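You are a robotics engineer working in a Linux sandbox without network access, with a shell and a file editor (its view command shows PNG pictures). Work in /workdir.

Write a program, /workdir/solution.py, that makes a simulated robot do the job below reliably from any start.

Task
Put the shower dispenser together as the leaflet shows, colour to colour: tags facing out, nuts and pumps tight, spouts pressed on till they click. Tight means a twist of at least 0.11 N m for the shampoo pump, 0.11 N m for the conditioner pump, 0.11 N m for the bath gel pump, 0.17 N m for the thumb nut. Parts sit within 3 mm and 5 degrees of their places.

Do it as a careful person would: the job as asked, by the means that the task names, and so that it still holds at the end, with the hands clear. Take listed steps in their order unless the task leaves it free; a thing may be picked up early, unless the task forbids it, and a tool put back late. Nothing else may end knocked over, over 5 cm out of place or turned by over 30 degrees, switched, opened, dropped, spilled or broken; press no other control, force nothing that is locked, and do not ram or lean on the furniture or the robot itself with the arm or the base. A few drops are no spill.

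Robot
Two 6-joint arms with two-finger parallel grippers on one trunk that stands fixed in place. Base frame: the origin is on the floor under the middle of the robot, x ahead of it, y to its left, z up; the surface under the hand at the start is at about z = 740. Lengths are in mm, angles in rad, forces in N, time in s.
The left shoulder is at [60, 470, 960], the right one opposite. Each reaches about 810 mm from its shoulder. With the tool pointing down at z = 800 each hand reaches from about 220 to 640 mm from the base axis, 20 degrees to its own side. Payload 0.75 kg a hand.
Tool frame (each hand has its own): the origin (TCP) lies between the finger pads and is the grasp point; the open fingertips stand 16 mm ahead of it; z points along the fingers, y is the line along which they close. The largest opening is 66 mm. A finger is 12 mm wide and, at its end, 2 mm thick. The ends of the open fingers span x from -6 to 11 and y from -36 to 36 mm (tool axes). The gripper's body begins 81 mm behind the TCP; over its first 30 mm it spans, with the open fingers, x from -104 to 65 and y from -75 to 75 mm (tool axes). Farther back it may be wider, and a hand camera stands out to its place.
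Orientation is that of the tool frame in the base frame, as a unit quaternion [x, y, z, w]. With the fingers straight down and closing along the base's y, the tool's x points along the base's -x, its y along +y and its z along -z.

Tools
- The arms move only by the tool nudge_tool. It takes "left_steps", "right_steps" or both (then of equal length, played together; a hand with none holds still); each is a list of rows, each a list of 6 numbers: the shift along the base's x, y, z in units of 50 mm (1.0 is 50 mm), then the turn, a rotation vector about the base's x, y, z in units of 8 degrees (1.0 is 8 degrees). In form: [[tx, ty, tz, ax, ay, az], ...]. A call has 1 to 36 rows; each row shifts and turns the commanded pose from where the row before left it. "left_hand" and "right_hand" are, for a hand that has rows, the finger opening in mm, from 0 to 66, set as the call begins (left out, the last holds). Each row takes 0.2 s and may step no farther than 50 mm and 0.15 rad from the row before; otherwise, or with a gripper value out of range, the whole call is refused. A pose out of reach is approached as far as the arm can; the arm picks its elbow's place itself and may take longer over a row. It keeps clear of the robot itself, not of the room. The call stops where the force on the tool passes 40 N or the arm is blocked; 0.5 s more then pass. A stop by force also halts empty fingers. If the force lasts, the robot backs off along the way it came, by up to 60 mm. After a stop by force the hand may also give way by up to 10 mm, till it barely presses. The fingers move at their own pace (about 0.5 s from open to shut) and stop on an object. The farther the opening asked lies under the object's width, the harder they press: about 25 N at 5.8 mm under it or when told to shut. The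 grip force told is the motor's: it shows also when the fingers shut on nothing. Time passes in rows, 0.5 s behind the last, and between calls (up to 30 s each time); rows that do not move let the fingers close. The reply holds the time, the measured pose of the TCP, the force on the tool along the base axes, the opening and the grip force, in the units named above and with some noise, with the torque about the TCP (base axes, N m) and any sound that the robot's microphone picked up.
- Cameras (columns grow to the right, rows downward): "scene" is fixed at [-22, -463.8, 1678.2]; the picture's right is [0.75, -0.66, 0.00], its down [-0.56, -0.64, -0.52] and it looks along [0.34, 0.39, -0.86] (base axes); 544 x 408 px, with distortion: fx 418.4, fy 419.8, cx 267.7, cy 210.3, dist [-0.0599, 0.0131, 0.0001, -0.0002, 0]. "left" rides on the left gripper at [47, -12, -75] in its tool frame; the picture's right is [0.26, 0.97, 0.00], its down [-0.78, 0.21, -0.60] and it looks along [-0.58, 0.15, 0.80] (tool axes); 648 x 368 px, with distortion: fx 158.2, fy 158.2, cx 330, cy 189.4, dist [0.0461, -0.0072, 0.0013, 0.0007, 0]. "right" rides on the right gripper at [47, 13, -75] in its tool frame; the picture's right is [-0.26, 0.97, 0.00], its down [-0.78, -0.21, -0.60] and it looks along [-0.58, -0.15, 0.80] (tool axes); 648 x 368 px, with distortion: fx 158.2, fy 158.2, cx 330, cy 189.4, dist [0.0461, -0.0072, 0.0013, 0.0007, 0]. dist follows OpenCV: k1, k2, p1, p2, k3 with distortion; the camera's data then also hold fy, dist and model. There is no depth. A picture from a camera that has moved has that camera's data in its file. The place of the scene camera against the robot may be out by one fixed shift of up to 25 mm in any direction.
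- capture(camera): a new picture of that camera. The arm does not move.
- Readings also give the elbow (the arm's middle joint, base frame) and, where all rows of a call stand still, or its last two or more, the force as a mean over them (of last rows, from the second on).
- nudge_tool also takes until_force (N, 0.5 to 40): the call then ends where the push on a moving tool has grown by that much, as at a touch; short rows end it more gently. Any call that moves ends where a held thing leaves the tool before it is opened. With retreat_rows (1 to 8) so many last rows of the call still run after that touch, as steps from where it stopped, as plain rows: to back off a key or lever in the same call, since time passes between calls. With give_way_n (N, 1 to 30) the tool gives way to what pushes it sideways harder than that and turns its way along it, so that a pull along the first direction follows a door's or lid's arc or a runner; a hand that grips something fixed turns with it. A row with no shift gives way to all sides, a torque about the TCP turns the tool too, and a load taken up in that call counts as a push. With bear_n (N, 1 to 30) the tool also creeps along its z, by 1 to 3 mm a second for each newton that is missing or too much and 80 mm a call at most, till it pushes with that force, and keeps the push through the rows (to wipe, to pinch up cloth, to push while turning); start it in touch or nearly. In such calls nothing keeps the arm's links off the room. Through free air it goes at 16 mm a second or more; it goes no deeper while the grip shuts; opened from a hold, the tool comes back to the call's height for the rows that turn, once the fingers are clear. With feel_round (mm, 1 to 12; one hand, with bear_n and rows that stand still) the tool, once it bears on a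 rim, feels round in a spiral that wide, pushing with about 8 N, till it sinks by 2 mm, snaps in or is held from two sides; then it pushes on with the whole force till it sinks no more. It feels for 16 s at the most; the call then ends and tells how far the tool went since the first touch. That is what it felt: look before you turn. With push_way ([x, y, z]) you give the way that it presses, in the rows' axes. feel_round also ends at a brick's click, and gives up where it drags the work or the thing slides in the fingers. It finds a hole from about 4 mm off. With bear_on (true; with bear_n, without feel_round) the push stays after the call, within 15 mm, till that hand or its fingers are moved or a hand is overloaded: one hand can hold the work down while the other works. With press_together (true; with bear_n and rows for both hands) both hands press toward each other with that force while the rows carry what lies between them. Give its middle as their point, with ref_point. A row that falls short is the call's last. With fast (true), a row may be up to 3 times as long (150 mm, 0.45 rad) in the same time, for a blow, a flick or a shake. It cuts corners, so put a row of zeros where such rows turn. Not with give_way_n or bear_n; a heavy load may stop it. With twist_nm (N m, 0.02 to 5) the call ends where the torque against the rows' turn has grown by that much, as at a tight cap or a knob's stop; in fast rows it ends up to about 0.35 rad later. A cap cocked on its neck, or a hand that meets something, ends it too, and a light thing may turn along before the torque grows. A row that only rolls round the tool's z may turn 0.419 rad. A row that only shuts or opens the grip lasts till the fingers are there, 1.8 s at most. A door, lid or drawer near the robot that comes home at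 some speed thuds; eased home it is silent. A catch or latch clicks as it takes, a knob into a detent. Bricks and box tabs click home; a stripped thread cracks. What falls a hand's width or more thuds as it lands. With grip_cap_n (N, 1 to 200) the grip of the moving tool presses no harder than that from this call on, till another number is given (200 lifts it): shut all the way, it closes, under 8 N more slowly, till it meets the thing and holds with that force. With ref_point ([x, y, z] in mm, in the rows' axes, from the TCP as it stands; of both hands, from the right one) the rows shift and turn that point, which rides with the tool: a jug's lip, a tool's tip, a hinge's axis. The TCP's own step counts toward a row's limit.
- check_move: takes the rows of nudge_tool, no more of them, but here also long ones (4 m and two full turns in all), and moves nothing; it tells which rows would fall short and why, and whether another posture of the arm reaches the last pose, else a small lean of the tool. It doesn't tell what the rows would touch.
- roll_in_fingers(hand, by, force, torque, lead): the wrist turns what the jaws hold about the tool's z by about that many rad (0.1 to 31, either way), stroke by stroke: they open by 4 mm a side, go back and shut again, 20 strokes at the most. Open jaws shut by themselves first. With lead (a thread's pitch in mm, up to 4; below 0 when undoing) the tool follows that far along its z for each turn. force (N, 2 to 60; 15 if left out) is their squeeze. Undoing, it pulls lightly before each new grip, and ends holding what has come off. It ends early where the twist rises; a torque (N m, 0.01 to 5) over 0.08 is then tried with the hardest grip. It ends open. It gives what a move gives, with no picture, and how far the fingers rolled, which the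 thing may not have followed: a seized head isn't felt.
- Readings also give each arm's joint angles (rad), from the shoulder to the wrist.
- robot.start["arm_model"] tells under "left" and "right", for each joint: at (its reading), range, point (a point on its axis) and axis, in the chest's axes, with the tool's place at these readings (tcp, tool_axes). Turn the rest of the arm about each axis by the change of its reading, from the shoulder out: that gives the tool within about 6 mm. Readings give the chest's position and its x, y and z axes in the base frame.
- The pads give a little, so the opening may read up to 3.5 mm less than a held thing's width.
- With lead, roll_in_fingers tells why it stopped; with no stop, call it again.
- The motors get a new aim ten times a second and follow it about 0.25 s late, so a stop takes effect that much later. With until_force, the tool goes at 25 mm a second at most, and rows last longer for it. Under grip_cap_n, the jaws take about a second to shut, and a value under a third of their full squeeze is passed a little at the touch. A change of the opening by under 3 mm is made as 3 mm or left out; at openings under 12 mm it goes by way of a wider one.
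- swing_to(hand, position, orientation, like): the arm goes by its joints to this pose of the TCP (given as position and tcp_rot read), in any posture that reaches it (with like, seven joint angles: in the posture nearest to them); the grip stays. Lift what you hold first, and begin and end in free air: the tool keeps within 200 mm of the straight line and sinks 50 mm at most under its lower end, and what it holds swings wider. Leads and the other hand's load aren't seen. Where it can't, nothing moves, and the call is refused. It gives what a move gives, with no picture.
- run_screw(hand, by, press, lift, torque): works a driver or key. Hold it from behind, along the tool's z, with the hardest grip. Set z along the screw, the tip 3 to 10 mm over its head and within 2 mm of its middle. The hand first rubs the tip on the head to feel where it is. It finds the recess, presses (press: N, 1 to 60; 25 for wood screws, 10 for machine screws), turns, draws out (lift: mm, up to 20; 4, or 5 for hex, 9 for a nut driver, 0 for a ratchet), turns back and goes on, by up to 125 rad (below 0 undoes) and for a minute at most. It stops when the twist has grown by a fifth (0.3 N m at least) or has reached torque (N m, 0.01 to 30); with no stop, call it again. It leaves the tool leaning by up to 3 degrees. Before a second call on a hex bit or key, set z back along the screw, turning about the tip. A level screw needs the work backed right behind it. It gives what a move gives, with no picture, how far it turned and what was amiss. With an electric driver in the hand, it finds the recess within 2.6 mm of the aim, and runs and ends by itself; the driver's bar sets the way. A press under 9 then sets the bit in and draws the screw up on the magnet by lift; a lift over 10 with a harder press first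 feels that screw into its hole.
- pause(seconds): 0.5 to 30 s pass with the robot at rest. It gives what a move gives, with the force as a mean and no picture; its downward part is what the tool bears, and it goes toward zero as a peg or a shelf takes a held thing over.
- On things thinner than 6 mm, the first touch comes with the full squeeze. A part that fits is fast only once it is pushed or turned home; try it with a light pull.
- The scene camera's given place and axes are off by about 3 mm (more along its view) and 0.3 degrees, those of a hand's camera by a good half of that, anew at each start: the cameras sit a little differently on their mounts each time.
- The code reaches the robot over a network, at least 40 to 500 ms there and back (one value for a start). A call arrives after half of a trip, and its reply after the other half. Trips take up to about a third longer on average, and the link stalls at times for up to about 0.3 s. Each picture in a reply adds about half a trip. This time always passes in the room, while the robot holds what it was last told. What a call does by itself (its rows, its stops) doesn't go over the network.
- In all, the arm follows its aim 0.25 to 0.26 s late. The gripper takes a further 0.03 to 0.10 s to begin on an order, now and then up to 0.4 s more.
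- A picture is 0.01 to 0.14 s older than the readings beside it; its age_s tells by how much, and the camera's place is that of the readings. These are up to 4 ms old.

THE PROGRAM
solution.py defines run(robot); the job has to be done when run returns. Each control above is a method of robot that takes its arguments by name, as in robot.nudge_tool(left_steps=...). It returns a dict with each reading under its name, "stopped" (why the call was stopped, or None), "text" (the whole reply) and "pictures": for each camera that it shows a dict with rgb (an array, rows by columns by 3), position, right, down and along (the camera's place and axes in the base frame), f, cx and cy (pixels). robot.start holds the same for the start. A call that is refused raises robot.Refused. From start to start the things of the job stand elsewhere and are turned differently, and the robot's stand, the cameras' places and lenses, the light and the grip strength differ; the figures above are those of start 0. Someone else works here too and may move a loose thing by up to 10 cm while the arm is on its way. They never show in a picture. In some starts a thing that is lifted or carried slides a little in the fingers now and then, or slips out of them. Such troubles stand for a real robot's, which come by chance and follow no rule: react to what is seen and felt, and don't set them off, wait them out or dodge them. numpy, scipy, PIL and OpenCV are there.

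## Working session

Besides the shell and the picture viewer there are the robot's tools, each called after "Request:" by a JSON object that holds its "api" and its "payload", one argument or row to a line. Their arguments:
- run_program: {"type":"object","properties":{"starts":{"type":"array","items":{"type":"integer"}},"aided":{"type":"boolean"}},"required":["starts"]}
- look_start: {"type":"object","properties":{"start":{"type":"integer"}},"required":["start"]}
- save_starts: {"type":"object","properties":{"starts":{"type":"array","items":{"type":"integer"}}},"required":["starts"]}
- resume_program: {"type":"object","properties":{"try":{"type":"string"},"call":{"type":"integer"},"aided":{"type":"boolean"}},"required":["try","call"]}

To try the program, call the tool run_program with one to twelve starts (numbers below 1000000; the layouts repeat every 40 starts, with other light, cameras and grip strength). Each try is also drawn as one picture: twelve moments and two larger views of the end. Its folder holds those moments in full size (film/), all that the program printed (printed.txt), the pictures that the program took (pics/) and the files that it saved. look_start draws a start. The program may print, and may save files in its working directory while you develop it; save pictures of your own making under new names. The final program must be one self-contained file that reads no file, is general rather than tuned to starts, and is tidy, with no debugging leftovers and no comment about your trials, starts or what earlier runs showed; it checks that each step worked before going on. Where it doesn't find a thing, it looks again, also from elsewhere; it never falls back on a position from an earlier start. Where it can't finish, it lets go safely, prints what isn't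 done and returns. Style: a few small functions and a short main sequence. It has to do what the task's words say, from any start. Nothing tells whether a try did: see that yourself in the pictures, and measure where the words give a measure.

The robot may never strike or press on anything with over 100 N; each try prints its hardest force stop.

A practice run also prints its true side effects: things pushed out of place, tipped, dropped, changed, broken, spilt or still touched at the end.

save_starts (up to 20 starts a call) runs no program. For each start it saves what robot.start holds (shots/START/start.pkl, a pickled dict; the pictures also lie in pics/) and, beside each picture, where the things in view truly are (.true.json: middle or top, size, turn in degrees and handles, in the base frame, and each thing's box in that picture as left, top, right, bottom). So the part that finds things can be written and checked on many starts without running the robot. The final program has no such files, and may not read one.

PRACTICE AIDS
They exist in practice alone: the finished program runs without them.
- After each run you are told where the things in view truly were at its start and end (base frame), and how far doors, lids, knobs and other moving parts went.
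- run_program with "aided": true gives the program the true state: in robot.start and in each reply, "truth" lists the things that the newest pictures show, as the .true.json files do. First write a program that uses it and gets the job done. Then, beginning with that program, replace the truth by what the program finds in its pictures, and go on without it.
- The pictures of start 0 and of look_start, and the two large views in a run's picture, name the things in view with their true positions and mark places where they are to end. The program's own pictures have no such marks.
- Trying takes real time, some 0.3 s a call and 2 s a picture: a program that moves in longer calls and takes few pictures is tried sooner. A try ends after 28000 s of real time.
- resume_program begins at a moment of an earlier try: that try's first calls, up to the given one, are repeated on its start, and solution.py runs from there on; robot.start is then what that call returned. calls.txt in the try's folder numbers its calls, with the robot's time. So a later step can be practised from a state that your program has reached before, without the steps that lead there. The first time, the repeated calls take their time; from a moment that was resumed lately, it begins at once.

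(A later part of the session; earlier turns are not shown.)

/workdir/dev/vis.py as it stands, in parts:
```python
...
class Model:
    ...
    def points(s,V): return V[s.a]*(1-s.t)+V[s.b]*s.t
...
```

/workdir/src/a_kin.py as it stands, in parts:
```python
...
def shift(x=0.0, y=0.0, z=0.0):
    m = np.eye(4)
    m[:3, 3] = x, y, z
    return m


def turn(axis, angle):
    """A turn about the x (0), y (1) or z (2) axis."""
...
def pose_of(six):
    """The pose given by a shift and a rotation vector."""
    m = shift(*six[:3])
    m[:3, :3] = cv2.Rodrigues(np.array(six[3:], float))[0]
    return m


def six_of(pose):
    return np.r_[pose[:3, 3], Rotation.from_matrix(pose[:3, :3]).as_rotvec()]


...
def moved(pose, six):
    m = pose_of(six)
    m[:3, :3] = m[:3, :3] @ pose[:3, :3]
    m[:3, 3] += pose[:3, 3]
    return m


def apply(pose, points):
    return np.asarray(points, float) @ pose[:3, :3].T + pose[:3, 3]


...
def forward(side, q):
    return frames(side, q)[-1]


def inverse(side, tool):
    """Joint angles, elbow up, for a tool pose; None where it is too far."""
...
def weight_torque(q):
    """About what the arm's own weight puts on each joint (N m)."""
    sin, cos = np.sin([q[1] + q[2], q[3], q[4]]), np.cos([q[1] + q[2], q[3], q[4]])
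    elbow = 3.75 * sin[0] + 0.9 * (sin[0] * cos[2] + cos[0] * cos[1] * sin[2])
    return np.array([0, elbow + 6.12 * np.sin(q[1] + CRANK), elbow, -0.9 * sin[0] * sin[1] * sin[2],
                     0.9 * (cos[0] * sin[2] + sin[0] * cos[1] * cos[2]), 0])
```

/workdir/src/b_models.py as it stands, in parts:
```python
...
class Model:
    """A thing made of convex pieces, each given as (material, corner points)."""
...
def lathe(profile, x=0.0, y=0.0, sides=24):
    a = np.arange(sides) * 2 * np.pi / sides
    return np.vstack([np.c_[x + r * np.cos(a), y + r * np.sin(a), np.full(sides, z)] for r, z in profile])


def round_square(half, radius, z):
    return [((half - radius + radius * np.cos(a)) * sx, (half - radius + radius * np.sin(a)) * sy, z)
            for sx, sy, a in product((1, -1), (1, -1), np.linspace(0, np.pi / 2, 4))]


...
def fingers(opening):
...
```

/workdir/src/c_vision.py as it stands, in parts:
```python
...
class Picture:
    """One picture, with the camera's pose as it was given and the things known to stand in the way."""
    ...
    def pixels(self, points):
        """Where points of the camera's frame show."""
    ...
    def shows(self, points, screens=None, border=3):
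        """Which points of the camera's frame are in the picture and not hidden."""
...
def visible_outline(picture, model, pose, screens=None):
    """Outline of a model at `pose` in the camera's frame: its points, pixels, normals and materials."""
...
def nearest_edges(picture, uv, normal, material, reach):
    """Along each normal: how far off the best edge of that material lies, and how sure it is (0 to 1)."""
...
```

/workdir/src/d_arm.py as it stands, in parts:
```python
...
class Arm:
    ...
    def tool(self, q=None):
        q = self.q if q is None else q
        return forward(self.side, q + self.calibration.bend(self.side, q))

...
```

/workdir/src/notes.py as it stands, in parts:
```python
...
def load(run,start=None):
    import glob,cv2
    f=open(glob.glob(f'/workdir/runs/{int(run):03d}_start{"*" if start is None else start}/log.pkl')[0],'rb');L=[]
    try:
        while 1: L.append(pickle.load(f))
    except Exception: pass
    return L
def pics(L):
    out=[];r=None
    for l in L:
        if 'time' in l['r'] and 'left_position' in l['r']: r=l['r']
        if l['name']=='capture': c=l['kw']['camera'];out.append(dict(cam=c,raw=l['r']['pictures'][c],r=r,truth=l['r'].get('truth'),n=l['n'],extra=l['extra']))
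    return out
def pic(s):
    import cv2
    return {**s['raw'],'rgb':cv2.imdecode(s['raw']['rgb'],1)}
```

View /workdir/view/a.png

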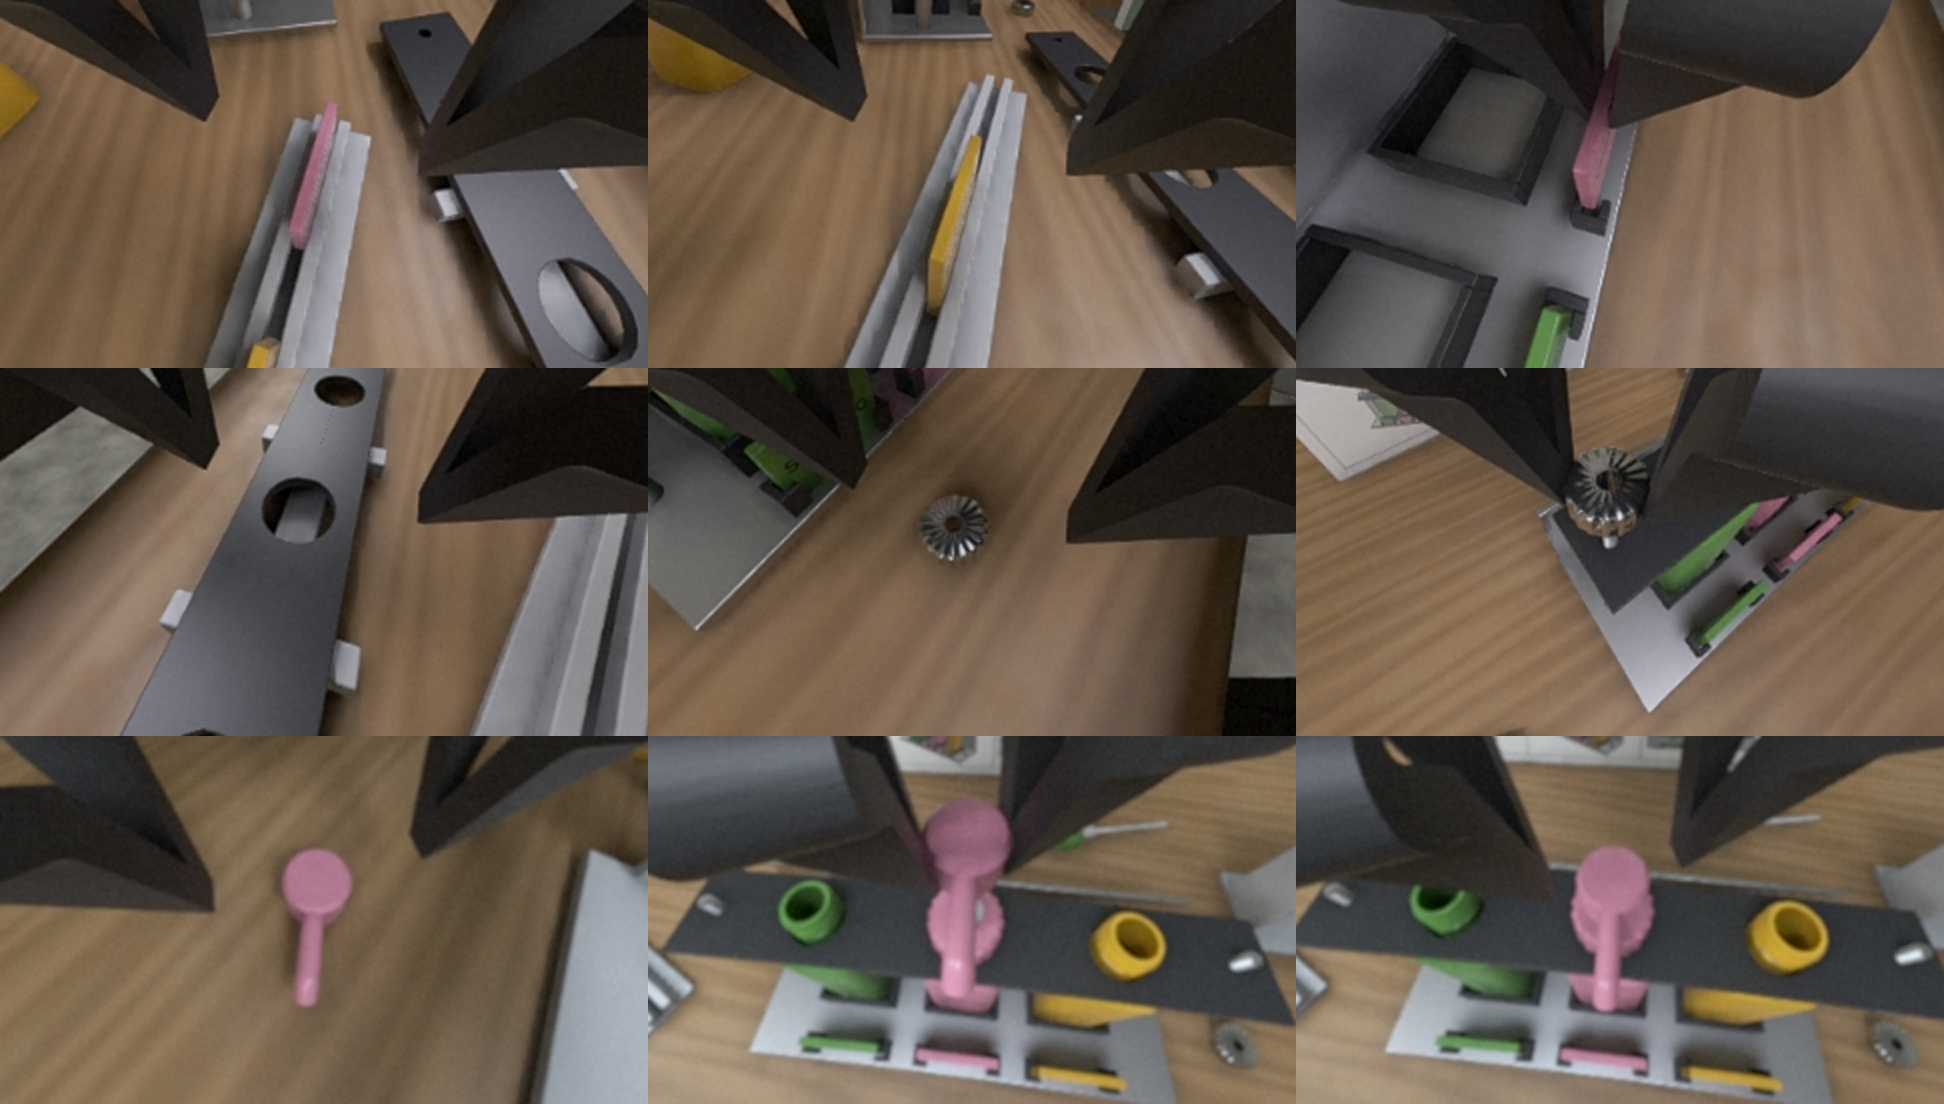

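```bash
cd /workdir/src; cat > t_bundle.py <<'E'
from d_arm import *
import notes,pickle,sys
import scipy.sparse as sp
np.set_printoptions(precision=2,suppress=True,linewidth=200)
def holder_s(g):
    R,C=g['row'],g['clip']
    P=[("steel",box(-g['bx'],g['bx'],g['by0'],g['by1'],g['bz']-.3,g['bz'])),("steel",box(-g['bx'],g['bx'],g['wy'],g['by1'],g['bz'],g['wz']))]
    for x,s in product(BAY.values(),(-1,1)):
        o,i=g['po'],g['pi']
        P+=[("black",box(x-o,x+o,R+s*i,R+s*o,g['bz'],g['pz'])),("black",box(x+s*i,x+s*o,R-o,R+o,g['bz'],g['pz'])),("black",box(x+s*g['c1'],x+s*g['c2'],C-g['cy'],C+g['cy'],g['bz'],g['cz']))]
        P+=[("black",box(x+s*g['c0'],x+s*g['c2'],C+t*g['ci'],C+t*g['cy'],g['bz'],g['cz'])) for t in(-1,1)]
    for x in(-g['post'],g['post']): P+=[("bright",lathe([(g['sr'],8),(g['sr'],g['sz'])],x,R,16)),("unseen",lathe([(3,g['sz']),(3,138)],x,R,8))]
    return P
def refill_s(g,c):
    b=round_square(g['rh0'],g['rr'],g['rz0'])+round_square(g['rh'],g['rr'],g['rz1'])+round_square(g['rh'],g['rr'],g['rz2'])+round_square(g['rh3'],g['rh3']-3,g['rz3'])
    return [(c,np.array(b)),(c,lathe([(g['rn'],g['rz3']),(g['rn'],g['rz4'])]))]
def tag_s(g,c): return [(c,box(-g['tx'],g['tx'],-g['ty'],g['ty'],0,g['tz']))]
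def plate_s(g): return [("slate",box(-g['lx'],g['lx'],-g['ly'],g['ly'],g['lz0'],6))]+[("bright",lathe([(g['lr'],6),(g['lr'],6.1)],x)) for x in BAY.values()]+[("black",lathe([(g['ls'],6),(g['ls'],6.1)],x,sides=12)) for x in(-g['post'],g['post'])]
def nut_s(g): return [("steel",lathe([(g['nr'],g['nz']-.3),(g['nr'],g['nz'])])),("black",lathe([(g['nh'],12),(g['nh'],12.1)],sides=12))]
def pump_s(g,c):
    W=([(g['u1'],g['uh']),(g['u1'],g['uz1'])],[(g['u2'],g['uz1']),(g['u2'],g['uz2'])],[(g['u3'],0),(g['u3'],g['uz3']),(g['u4'],g['uz4'])],[(g['u4'],g['uz4']),(g['u4'],g['uz5'])])
    return [(c,lathe([(g['ur'],0),(g['ur'],g['uh'])]))]+[("white",lathe(p,sides=12)) for p in W]
def spout_s(g,c):
    n=apply(shift(z=g['oz'])@turn(0,np.pi/2),lathe([(g['on'],10),(g['on'],g['ol'])],sides=8))
    return [(c,lathe([(g['o1'],0),(g['o1'],g['oz1'])])),(c,lathe([(g['o2'],g['oz1']),(g['o2'],g['oz2'])])),(c,n)]
def fing_s(g,op):
    P=[]
    for s in(-1,1):
        w=np.r_[box(g['f0'],g['f1'],g['fy0'],g['fy1'],g['fz'],g['fz']),box(g['fa'],g['fa'],g['fay0'],g['fay1'],-45,-45),box(g['fb'],g['fb'],g['fby0'],g['fby1'],-57.4,-57.4)]
        for k,c in enumerate((w,lathe([(10,7.3),(10,26.9)],16.4,-50,12)[:,[0,2,1]],box(-18.9,18.3,7.3,26.9,-81,-56))): P.append(("black",(c+[0,op/2,0])*[1,s,1]))
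    return P
G=dict(row=5.5,clip=-45.5,bx=144.5,by0=-54.4,by1=54.6,bz=8,wy=52,wz=86,po=26.7,pi=23.7,pz=27.6,c0=20.2,c1=25.6,c2=28.7,cy=6,ci=3,cz=22,post=128,sr=6.5,sz=122,
 rh0=21.5,rr=8,rz0=1,rh=23,rz1=4,rz2=103,rh3=14,rz3=113,rn=11.8,rz4=137.5,tx=25,ty=2,tz=34,lx=141.5,ly=21.8,lz0=0,lr=13.7,ls=3.7,nr=11.8,nz=11.9,nh=3.3,
 u1=7,uh=17,uz1=25.7,u2=3,uz2=35.5,u3=5.1,uz3=-18.7,u4=2,uz4=-26,uz5=-109.5,ur=16.2,oz=15,on=3.35,ol=37.6,o1=11.2,oz1=15,o2=12,oz2=20,
 f0=-2.4,f1=7.9,fy0=-.2,fy1=1,fz=15.1,fa=19.6,fay0=7.3,fay1=28.7,fb=-28.7,fby0=7.3,fby1=26.9)
K=list(G);g0=np.array([G[k] for k in K],float);gs=np.array([{'bz':.2,'fz':.3,'fy0':.3}.get(k,1.5) for k in K])
COL={'shampoo':'green','conditioner':'pink','bath gel':'yellow'}
def builder(name):
    if name.startswith('fing'): return lambda g:fing_s(g,float(name[4:])),0
    k=name.split()[-1];c=COL.get(name[:-len(k)-1])
    return {'holder':(holder_s,shift(z=-69)),'refill':(lambda g:refill_s(g,c),shift(z=-69)),'tag':(lambda g:tag_s(g,c),shift(z=-17)),'plate':(plate_s,shift(z=-3)),'nut':(nut_s,shift(z=-6)),'pump':(lambda g:pump_s(g,c),shift(z=37)),'spout':(lambda g:spout_s(g,c),shift(0,13,-10))}.get(k)
def jq(side,r): return np.delete(r[side+"_joint angles"],2)*([1]*6 if side=="right" else [-1,1,1,-1,1,-1])
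V=[];poses={}
S=notes.pics(notes.load(16))[:68]+notes.pics(notes.load(28))+notes.pics(notes.load(29))[:13]+notes.pics(notes.load(25))[:4]
mounts={s:[] for s in('left','right')}
for s in S:
    s['p']=Picture(notes.pic(s));mounts[s['cam']].append(inv(forward(s['cam'],jq(s['cam'],s['r'])))@s['p'].given)
mounts={s:moved(m[0],np.median([gap(m[0],x) for x in m],0)) for s,m in mounts.items()}
for s in S:
    side=s['cam'];s['q']=inverse(side,s['p'].given@inv(mounts[side]));s['items']=[];tool=forward(side,s['q']);s['op']=s['r'][side+'_gripper_width']
    for t in s['truth']['things'] if isinstance(s['truth'],dict) else s['truth']:
        b=builder(t['name'])
        if not b: continue
        P=shift(*t['centre'])@turn(2,t['yaw']*DEG)@turn(0,t['tilt']*DEG*(t['tilt']>20))@b[1]
        held=s['r'][side+'_grasp_force']>5 and norm(P[:2,3]-tool[:2,3])<15 and abs(t['centre'][2]-tool[2,3])<(75 if 'refill' in t['name'] else 45)
        key=(t['name'],*t['centre'],t['yaw'],len(V) if held else 0)
        if key not in poses:
            if 'plate' in t['name'] and t['centre'][2] in(864,865): P[2,3]=861.5
            poses[key]=[P,np.array([3,3,3,.05,.05,.05] if held else [.6,.6,.6,.02,.02,.001] if 'pump' in t['name'] else [.35,.35,.1,.001,.001,.006]),np.zeros(6),len(poses)]
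        s['items'].append(key)
    V.append(s)
print(len(V),len(poses))
NC=36
def cam(side,q,c):
    w=weight_torque(q)
    return shift(*SHOULDER[side])@pose_of(c[18:24])@shift(*-SHOULDER[side])@forward(side,q+c[:6]+c[6:12]*w+c[24:30]*np.tanh(w/.1)+c[30:36]*(q-[0,.3,1.3,0,1.2,0]))@mounts[side]@pose_of(c[12:18])
mode=sys.argv[1]
cs=np.r_[np.array([1.2,1.2,1.2,2.5,1.5,2.5])*DEG,np.array([1e-4,.2,.3,.6,.6,1e-4])*DEG,[1.5]*3,[.2*DEG]*3,np.r_[[2]*3,[.3*DEG]*3]*(1 if 'b' in mode else 1e-4),np.full(6,.3*DEG)*(1 if 'l' in mode else 1e-4),np.full(6,.005)*(1 if 'g' in mode else 1e-4)]
cal={s:np.zeros(NC) for s in mounts};cal['left'][:12]=np.array([0,.54,.19,1.2,.76,.94,0,-.03,-.11,-.19,0,0])*DEG;cal['right'][:12]=np.array([-.31,0,.25,.47,-.48,-1.17,0,-.03,.02,-.07,0,0])*DEG
g=g0.copy();ex=np.zeros((len(V),6));es=np.array([.5]*3+[.15*DEG]*3);nG=len(K);oC=nG;oP=oC+2*NC;oE=oP+6*len(poses);N=oE+6*len(V)
for it,reach in enumerate((6,4,3,2,2,2)):
    gd=dict(zip(K,g));cache={}
    def model(name):
        if name not in cache:
            f=builder(name)[0];P=f(gd);m=Model(P,2.0 if 'holder' in name or 'plate' in name else 1.2);c0=np.vstack([c for _,c in P]);J=np.array([(np.vstack([c for _,c in f({**gd,k:gd[k]+1})])-c0) for k in K]);own=np.concatenate([[k]*len(c) for k,(_,c) in enumerate(P)])
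            D=np.zeros((len(m.points),3,nG))
            for i,(p,t,k) in enumerate(zip(m.points,m.tangent,m.piece)):
                d=c0-p;al=d@t;ok=np.flatnonzero((own==k)&(norm(d-al[:,None]*t,axis=1)<1e-3));a=ok[al[ok]<0];b=ok[al[ok]>0];a=a[al[a].argmax()];b=b[al[b].argmin()];u=-al[a]/(al[b]-al[a]);D[i]=((1-u)*J[:,a]+u*J[:,b]).T
            m.D=D;m.index={tuple(p):i for i,p in enumerate(m.points)};cache[name]=m
        return cache[name]
    H=np.zeros((N,N));B=np.zeros(N);stat={}
    for vi,s in enumerate(V):
        side=s['cam'];p=s['p'];c=cal[side];C=cam(side,s['q'],c)@pose_of(ex[vi]);Ci=inv(C);C0=cam(side,s['q'],c)
        Jc=np.array([six_of(inv(C0)@cam(side,s['q'],c+e*1e-5))/1e-5 for e in np.eye(NC)]).T
        fm=inv(mounts[side]@pose_of(c[12:18]));its=[(k,model(k[0]),Ci@poses[k][0]@pose_of(poses[k][2])) for k in s['items']]
        for k,m,M in its+([(None,model('fing%.1f'%s['op']),fm)] if vi%3==0 and s['r'][side+'_grasp_force']<5 else []):
            if k and not p.shows(apply(M,m.points[::20]),[]).any(): continue
            pts,uv,nr,mat=visible_outline(p,m,M,[(fingers(round(s['op'])),fm)]+[(b,c_) for a,b,c_ in its if a!=k] if k else [])
            if len(uv)<10: continue
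            off,w=nearest_edges(p,uv,nr,mat,reach);idx=np.array([m.index[tuple(x)] for x in pts])
            if not k: w=w*(m.piece[idx]==0)*(pts[:,2]>-30)*.3
            X=apply(M,pts);A=np.array([np.sum((p.pixels(X+e*1e-3)-uv)*nr,1)/1e-3 for e in np.eye(3)]).T
            Al=A@M[:3,:3];Jg=np.einsum('ni,nij->nj',Al,m.D[idx]);Je=-np.c_[A,np.cross(X,A)];oc=oC+NC*(side=='right')
            if k: J=np.c_[Jg,Je@Jc,Al,np.cross(pts,Al),Je];ix=np.r_[0:nG,oc:oc+NC,oP+6*poses[k][3]+np.arange(6),oE+6*vi+np.arange(6)]
            else: J=np.c_[Jg,Je];ix=np.r_[0:nG,oc+12:oc+18]
            stat.setdefault(k[0].split()[-1] if k else 'fing',[]).extend(off[w>0]);w=w/(1+(off/(reach*.3))**2)*.5*min(1,200/len(w))
            H[np.ix_(ix,ix)]+=J.T*w@J;B[ix]+=J.T@(w*off)
    x=np.r_[g-g0,cal['left'],cal['right'],np.concatenate([v[2] for v in poses.values()]),ex.ravel()];pr=1/np.r_[gs,cs,cs,np.concatenate([v[1] for v in poses.values()]),np.tile(es,len(V))]**2
    x+=np.linalg.solve(H+np.diag(pr),B-pr*x);g=g0+x[:nG];cal={'left':x[oC:oC+NC],'right':x[oC+NC:oP]};ex=x[oE:].reshape(-1,6)
    for v in poses.values(): v[2]=x[oP+6*v[3]:][:6]
print({k:(len(v),round(float(np.median(np.abs(v))),2)) for k,v in stat.items()})
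sd=np.sqrt(np.diag(inv(H+np.diag(pr))))
print(' '.join(f'{k}={v:.1f}' for k,v in zip(K,g)))
for s in cal: print(s,cal[s][:12]/DEG,cal[s][12:18]/[1,1,1,DEG,DEG,DEG],cal[s][18:24]/[1,1,1,DEG,DEG,DEG],cal[s][24:30]/DEG,cal[s][30:]*1000)
print('extra',ex.std(0)/[1,1,1,DEG,DEG,DEG],abs(ex).max(0)/[1,1,1,DEG,DEG,DEG],'cost',(pr*x*x).sum())
pickle.dump((dict(zip(K,g)),cal,ex,[(s['cam'],s['q']) for s in V]),open('../view/bundle.pkl','wb'))
E
export OMP_NUM_THREADS=1; (python3 t_bundle.py - > /tmp/b1 2>&1 &  python3 t_bundle.py blg > /tmp/b2 2>&1; wait); cat /tmp/b1 /tmp/b2
```

```text
93 105
{'holder': (36831, 0.16), 'refill': (15844, 0.24), 'tag': (5142, 0.22), 'plate': (5986, 0.17), 'nut': (3523, 0.44), 'fing': (1402, 0.17), 'pump': (12315, 0.28), 'spout': (2946, 0.31)}
row=4.8 clip=-46.3 bx=144.6 by0=-55.0 by1=54.5 bz=7.8 wy=51.2 wz=84.6 po=26.7 pi=23.8 pz=27.7 c0=20.1 c1=25.6 c2=28.9 cy=5.9 ci=3.0 cz=22.0 post=128.0 sr=6.6 sz=121.7 rh0=22.5 rr=9.2 rz0=1.5 rh=22.7 rz1=3.4 rz2=103.6 rh3=14.9 rz3=111.3 rn=11.7 rz4=137.2 tx=24.4 ty=2.0 tz=34.1 lx=142.1 ly=21.9 lz0=0.1 lr=13.8 ls=3.9 nr=12.0 nz=11.5 nh=3.3 u1=6.9 uh=17.5 uz1=26.4 u2=2.9 uz2=35.3 u3=5.3 uz3=-17.5 u4=2.0 uz4=-25.7 uz5=-108.0 ur=16.1 oz=14.7 on=3.7 ol=37.5 o1=11.1 oz1=13.1 o2=11.4 oz2=20.0 f0=-2.3 f1=8.3 fy0=0.2 fy1=1.9 fz=15.2 fa=20.1 fay0=7.3 fay1=29.0 fb=-29.6 fby0=8.4 fby1=26.9
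left [-0.1   0.49 -0.55  1.21  0.93  0.86 -0.   -0.01  0.02 -0.16 -0.16 -0.  ] [-0.49 -0.44  1.9   0.14 -0.02  0.01] [ 0. -0.  0.  0. -0. -0.] [-0.  0. -0. -0.  0. -0.] [-0. -0.  0.  0. -0. -0.]
right [-0.36 -0.3   0.34  0.56 -0.53 -1.24 -0.   -0.01  0.04 -0.06  0.35 -0.  ] [ 0.05  0.29 -0.19  0.12  0.1   0.09] [ 0. -0. -0.  0.  0. -0.] [-0. -0.  0.  0.  0. -0.] [-0.  0. -0.  0.  0. -0.]
extra [0.3  0.23 0.22 0.05 0.05 0.05] [1.16 0.62 0.7  0.18 0.16 0.18] cost 242.9396809193126
93 105
{'holder': (36848, 0.16), 'refill': (15844, 0.24), 'tag': (5155, 0.22), 'plate': (6012, 0.17), 'nut': (3494, 0.44), 'fing': (1412, 0.16), 'pump': (12270, 0.28), 'spout': (2960, 0.32)}
row=4.9 clip=-46.3 bx=144.6 by0=-54.9 by1=54.6 bz=7.8 wy=51.3 wz=84.6 po=26.7 pi=23.8 pz=27.7 c0=20.1 c1=25.6 c2=28.9 cy=5.9 ci=3.0 cz=22.0 post=128.0 sr=6.6 sz=121.7 rh0=22.5 rr=9.3 rz0=1.5 rh=22.7 rz1=3.3 rz2=103.7 rh3=15.0 rz3=111.2 rn=11.7 rz4=137.2 tx=24.4 ty=2.0 tz=34.2 lx=142.1 ly=21.9 lz0=0.1 lr=13.9 ls=3.9 nr=12.0 nz=11.5 nh=3.3 u1=6.9 uh=17.5 uz1=26.4 u2=2.9 uz2=35.3 u3=5.3 uz3=-17.5 u4=2.0 uz4=-25.8 uz5=-108.0 ur=16.1 oz=14.4 on=3.6 ol=37.7 o1=11.3 oz1=13.4 o2=11.4 oz2=19.8 f0=-2.2 f1=8.4 fy0=0.3 fy1=2.2 fz=15.2 fa=20.2 fay0=7.3 fay1=29.4 fb=-29.7 fby0=8.5 fby1=26.9
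left [-0.37  0.08  0.05  1.14  0.83  0.73 -0.   -0.02 -0.01  0.04  0.04 -0.  ] [-0.64 -0.93  2.06  0.01  0.05 -0.02] [ 3.68  0.15  0.72  0.17  0.06 -0.02] [-0.    0.    0.   -0.01  0.04 -0.  ] [-0.29  1.26  0.48  0.02  1.75 -0.08]
right [-0.1  -0.2   0.44  0.47 -0.59 -1.1   0.   -0.03  0.03  0.01  0.17  0.  ] [ 0.18  0.17 -0.37  0.09  0.01  0.12] [ 1.51 -0.98  0.72  0.04  0.19 -0.01] [ 0.   -0.01  0.03 -0.01 -0.02  0.  ] [-1.38  0.87 -0.4   0.63 -0.68 -0.14]
extra [0.14 0.14 0.15 0.02 0.03 0.03] [0.47 0.35 0.44 0.09 0.07 0.09] cost 160.15941883199275
```

```bash
cd /workdir; ls; ls src dev; wc -l src/*.py; cat solution.py; cat src/a_kin.py
```

```text
dev
pics
runs
shots
solution.py
src
start0
view
dev:
__pycache__
cal.pkl
cal1.py
cal2.py
cam.py
cams5.pkl
fing.py
fing2.py
g_h.py
g_holder.py
g_holder2.py
g_holder3.py
hm.py
holder.pkl
holder2.pkl
kin.py
lag.py
layout.py
mont.py
parts.py
parts2.py
sh.py
stiff.py
survey.py
vis.py

src:
__pycache__
a_kin.py
b_models.py
c_vision.py
d_arm.py
e_plan.py
exp.py
exp0.py
exp1.py
exp2.py
exp3.py
notes.py
show.py
t_bundle.py
t_grip.py
t_lag.py
t_lag2.py
t_lag3.py
t_reach.py
t_slab.py
  129 src/a_kin.py
  192 src/b_models.py
  134 src/c_vision.py
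  168 src/d_arm.py
  143 src/e_plan.py
   17 src/exp.py
   70 src/exp0.py
   57 src/exp1.py
   21 src/exp2.py
   36 src/exp3.py
   41 src/notes.py
   15 src/show.py
  106 src/t_bundle.py
   14 src/t_grip.py
   12 src/t_lag.py
   16 src/t_lag2.py
   29 src/t_lag3.py
    6 src/t_reach.py
   17 src/t_slab.py
 1223 total
import sys; sys.path.insert(0,'/workdir/src')
import notes, traceback
def run(robot):
    import exp
    try: exp.run(notes.Logged(robot))
    except Exception: notes.note(traceback.format_exc())
import numpy as np
import cv2
from functools import lru_cache
from itertools import product
from numpy.linalg import inv, norm
from scipy.spatial import ConvexHull
from scipy.spatial.transform import Rotation
from notes import note  # DEV

# ---------------------------------------------------------------- poses

TABLE = 740.0
DEG = np.pi / 180
UP = np.array([0.0, 0.0, 1.0])


def unit(v):
    return v / (norm(v, axis=-1, keepdims=True) + 1e-12)


def shift(x=0.0, y=0.0, z=0.0):
    m = np.eye(4)
    m[:3, 3] = x, y, z
    return m


def turn(axis, angle):
    """A turn about the x (0), y (1) or z (2) axis."""
    i, j = (axis + 1) % 3, (axis + 2) % 3
    m = np.eye(4)
    m[i, i] = m[j, j] = np.cos(angle)
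    m[j, i] = np.sin(angle)
    m[i, j] = -m[j, i]
    return m


def pose_of(six):
    """The pose given by a shift and a rotation vector."""
    m = shift(*six[:3])
    m[:3, :3] = cv2.Rodrigues(np.array(six[3:], float))[0]
    return m


def six_of(pose):
    return np.r_[pose[:3, 3], Rotation.from_matrix(pose[:3, :3]).as_rotvec()]


def gap(a, b):
    """Shift and rotation vector, in base axes, that lead from pose a to pose b."""
    return np.r_[b[:3, 3] - a[:3, 3], Rotation.from_matrix(b[:3, :3] @ a[:3, :3].T).as_rotvec()]


def moved(pose, six):
    m = pose_of(six)
    m[:3, :3] = m[:3, :3] @ pose[:3, :3]
    m[:3, 3] += pose[:3, 3]
    return m


def apply(pose, points):
    return np.asarray(points, float) @ pose[:3, :3].T + pose[:3, 3]


def on_table(x, y, yaw, z=0.0):
    return shift(x, y, TABLE + z) @ turn(2, yaw)


def yaw_of(pose):
    return np.arctan2(pose[1, 0], pose[0, 0])


def tilt_of(pose):
    return np.arccos(np.clip(pose[2, 2], -1, 1))


def tool_down(yaw=0.0, lean=0.0, way=None):
    """Fingers down, the camera looking toward `yaw`, the fingers leaning out toward `way`."""
    way = yaw if way is None else way
    return turn(2, way) @ turn(1, -lean) @ turn(2, yaw - way) @ turn(1, np.pi)


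# ---------------------------------------------------------------- arm kinematics

SHOULDER = {"left": np.array([60.0, 470.0, 960.0]), "right": np.array([60.0, -470.0, 960.0])}
UPPER, CRANK, FOREARM, HAND = np.hypot(59.55, 300), np.arctan2(59.55, 300), 300.0, 199.8
JOINT_LOW = np.array([-3.054, -1.815, CRANK + 0.17, -3.054, 0.17, -3.054])
JOINT_HIGH = np.array([3.054, 1.2217, 2.75, 3.054, 2.199, 3.054])
JOINT_AXIS = (2, 1, 1, 2, 1, 2)
LINK = (np.eye(4), np.eye(4), shift(59.55, 0, 300), shift(z=FOREARM), np.eye(4), np.eye(4))


def frames(side, q):
    """The frame behind each of the six joints, then that of the tool."""
    out = [shift(*SHOULDER[side])]
    for link, axis, angle in zip(LINK, JOINT_AXIS, q):
        out.append(out[-1] @ link @ turn(axis, angle))
    return np.array(out[1:] + [out[-1] @ shift(z=HAND)])


def forward(side, q):
    return frames(side, q)[-1]


def inverse(side, tool):
    """Joint angles, elbow up, for a tool pose; None where it is too far."""
    wrist = tool[:3, 3] - tool[:3, 2] * HAND - SHOULDER[side]
    cos = (wrist @ wrist - UPPER ** 2 - FOREARM ** 2) / (2 * UPPER * FOREARM)
    if abs(cos) > 1:
        return None
    bend = np.arccos(cos)
    swing = np.arctan2(wrist[1], wrist[0])
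    rise = np.arctan2(norm(wrist[:2]), wrist[2]) - np.arctan2(FOREARM * np.sin(bend), UPPER + FOREARM * cos)
    w = (turn(2, swing) @ turn(1, rise + bend)).T @ tool
    return np.array([swing, rise - CRANK, bend + CRANK, np.arctan2(w[1, 2], w[0, 2]),
                     np.arccos(np.clip(w[2, 2], -1, 1)), np.arctan2(w[2, 1], -w[2, 0])])


def jacobian(side, q):
    f = frames(side, q)
    axes = f[range(6), :3, JOINT_AXIS]
    return np.r_[np.cross(axes, f[6, :3, 3] - f[:6, :3, 3]).T, axes.T]


def weight_torque(q):
    """About what the arm's own weight puts on each joint (N m)."""
    sin, cos = np.sin([q[1] + q[2], q[3], q[4]]), np.cos([q[1] + q[2], q[3], q[4]])
    elbow = 3.75 * sin[0] + 0.9 * (sin[0] * cos[2] + cos[0] * cos[1] * sin[2])
    return np.array([0, elbow + 6.12 * np.sin(q[1] + CRANK), elbow, -0.9 * sin[0] * sin[1] * sin[2],
                     0.9 * (cos[0] * sin[2] + sin[0] * cos[1] * cos[2]), 0])
```

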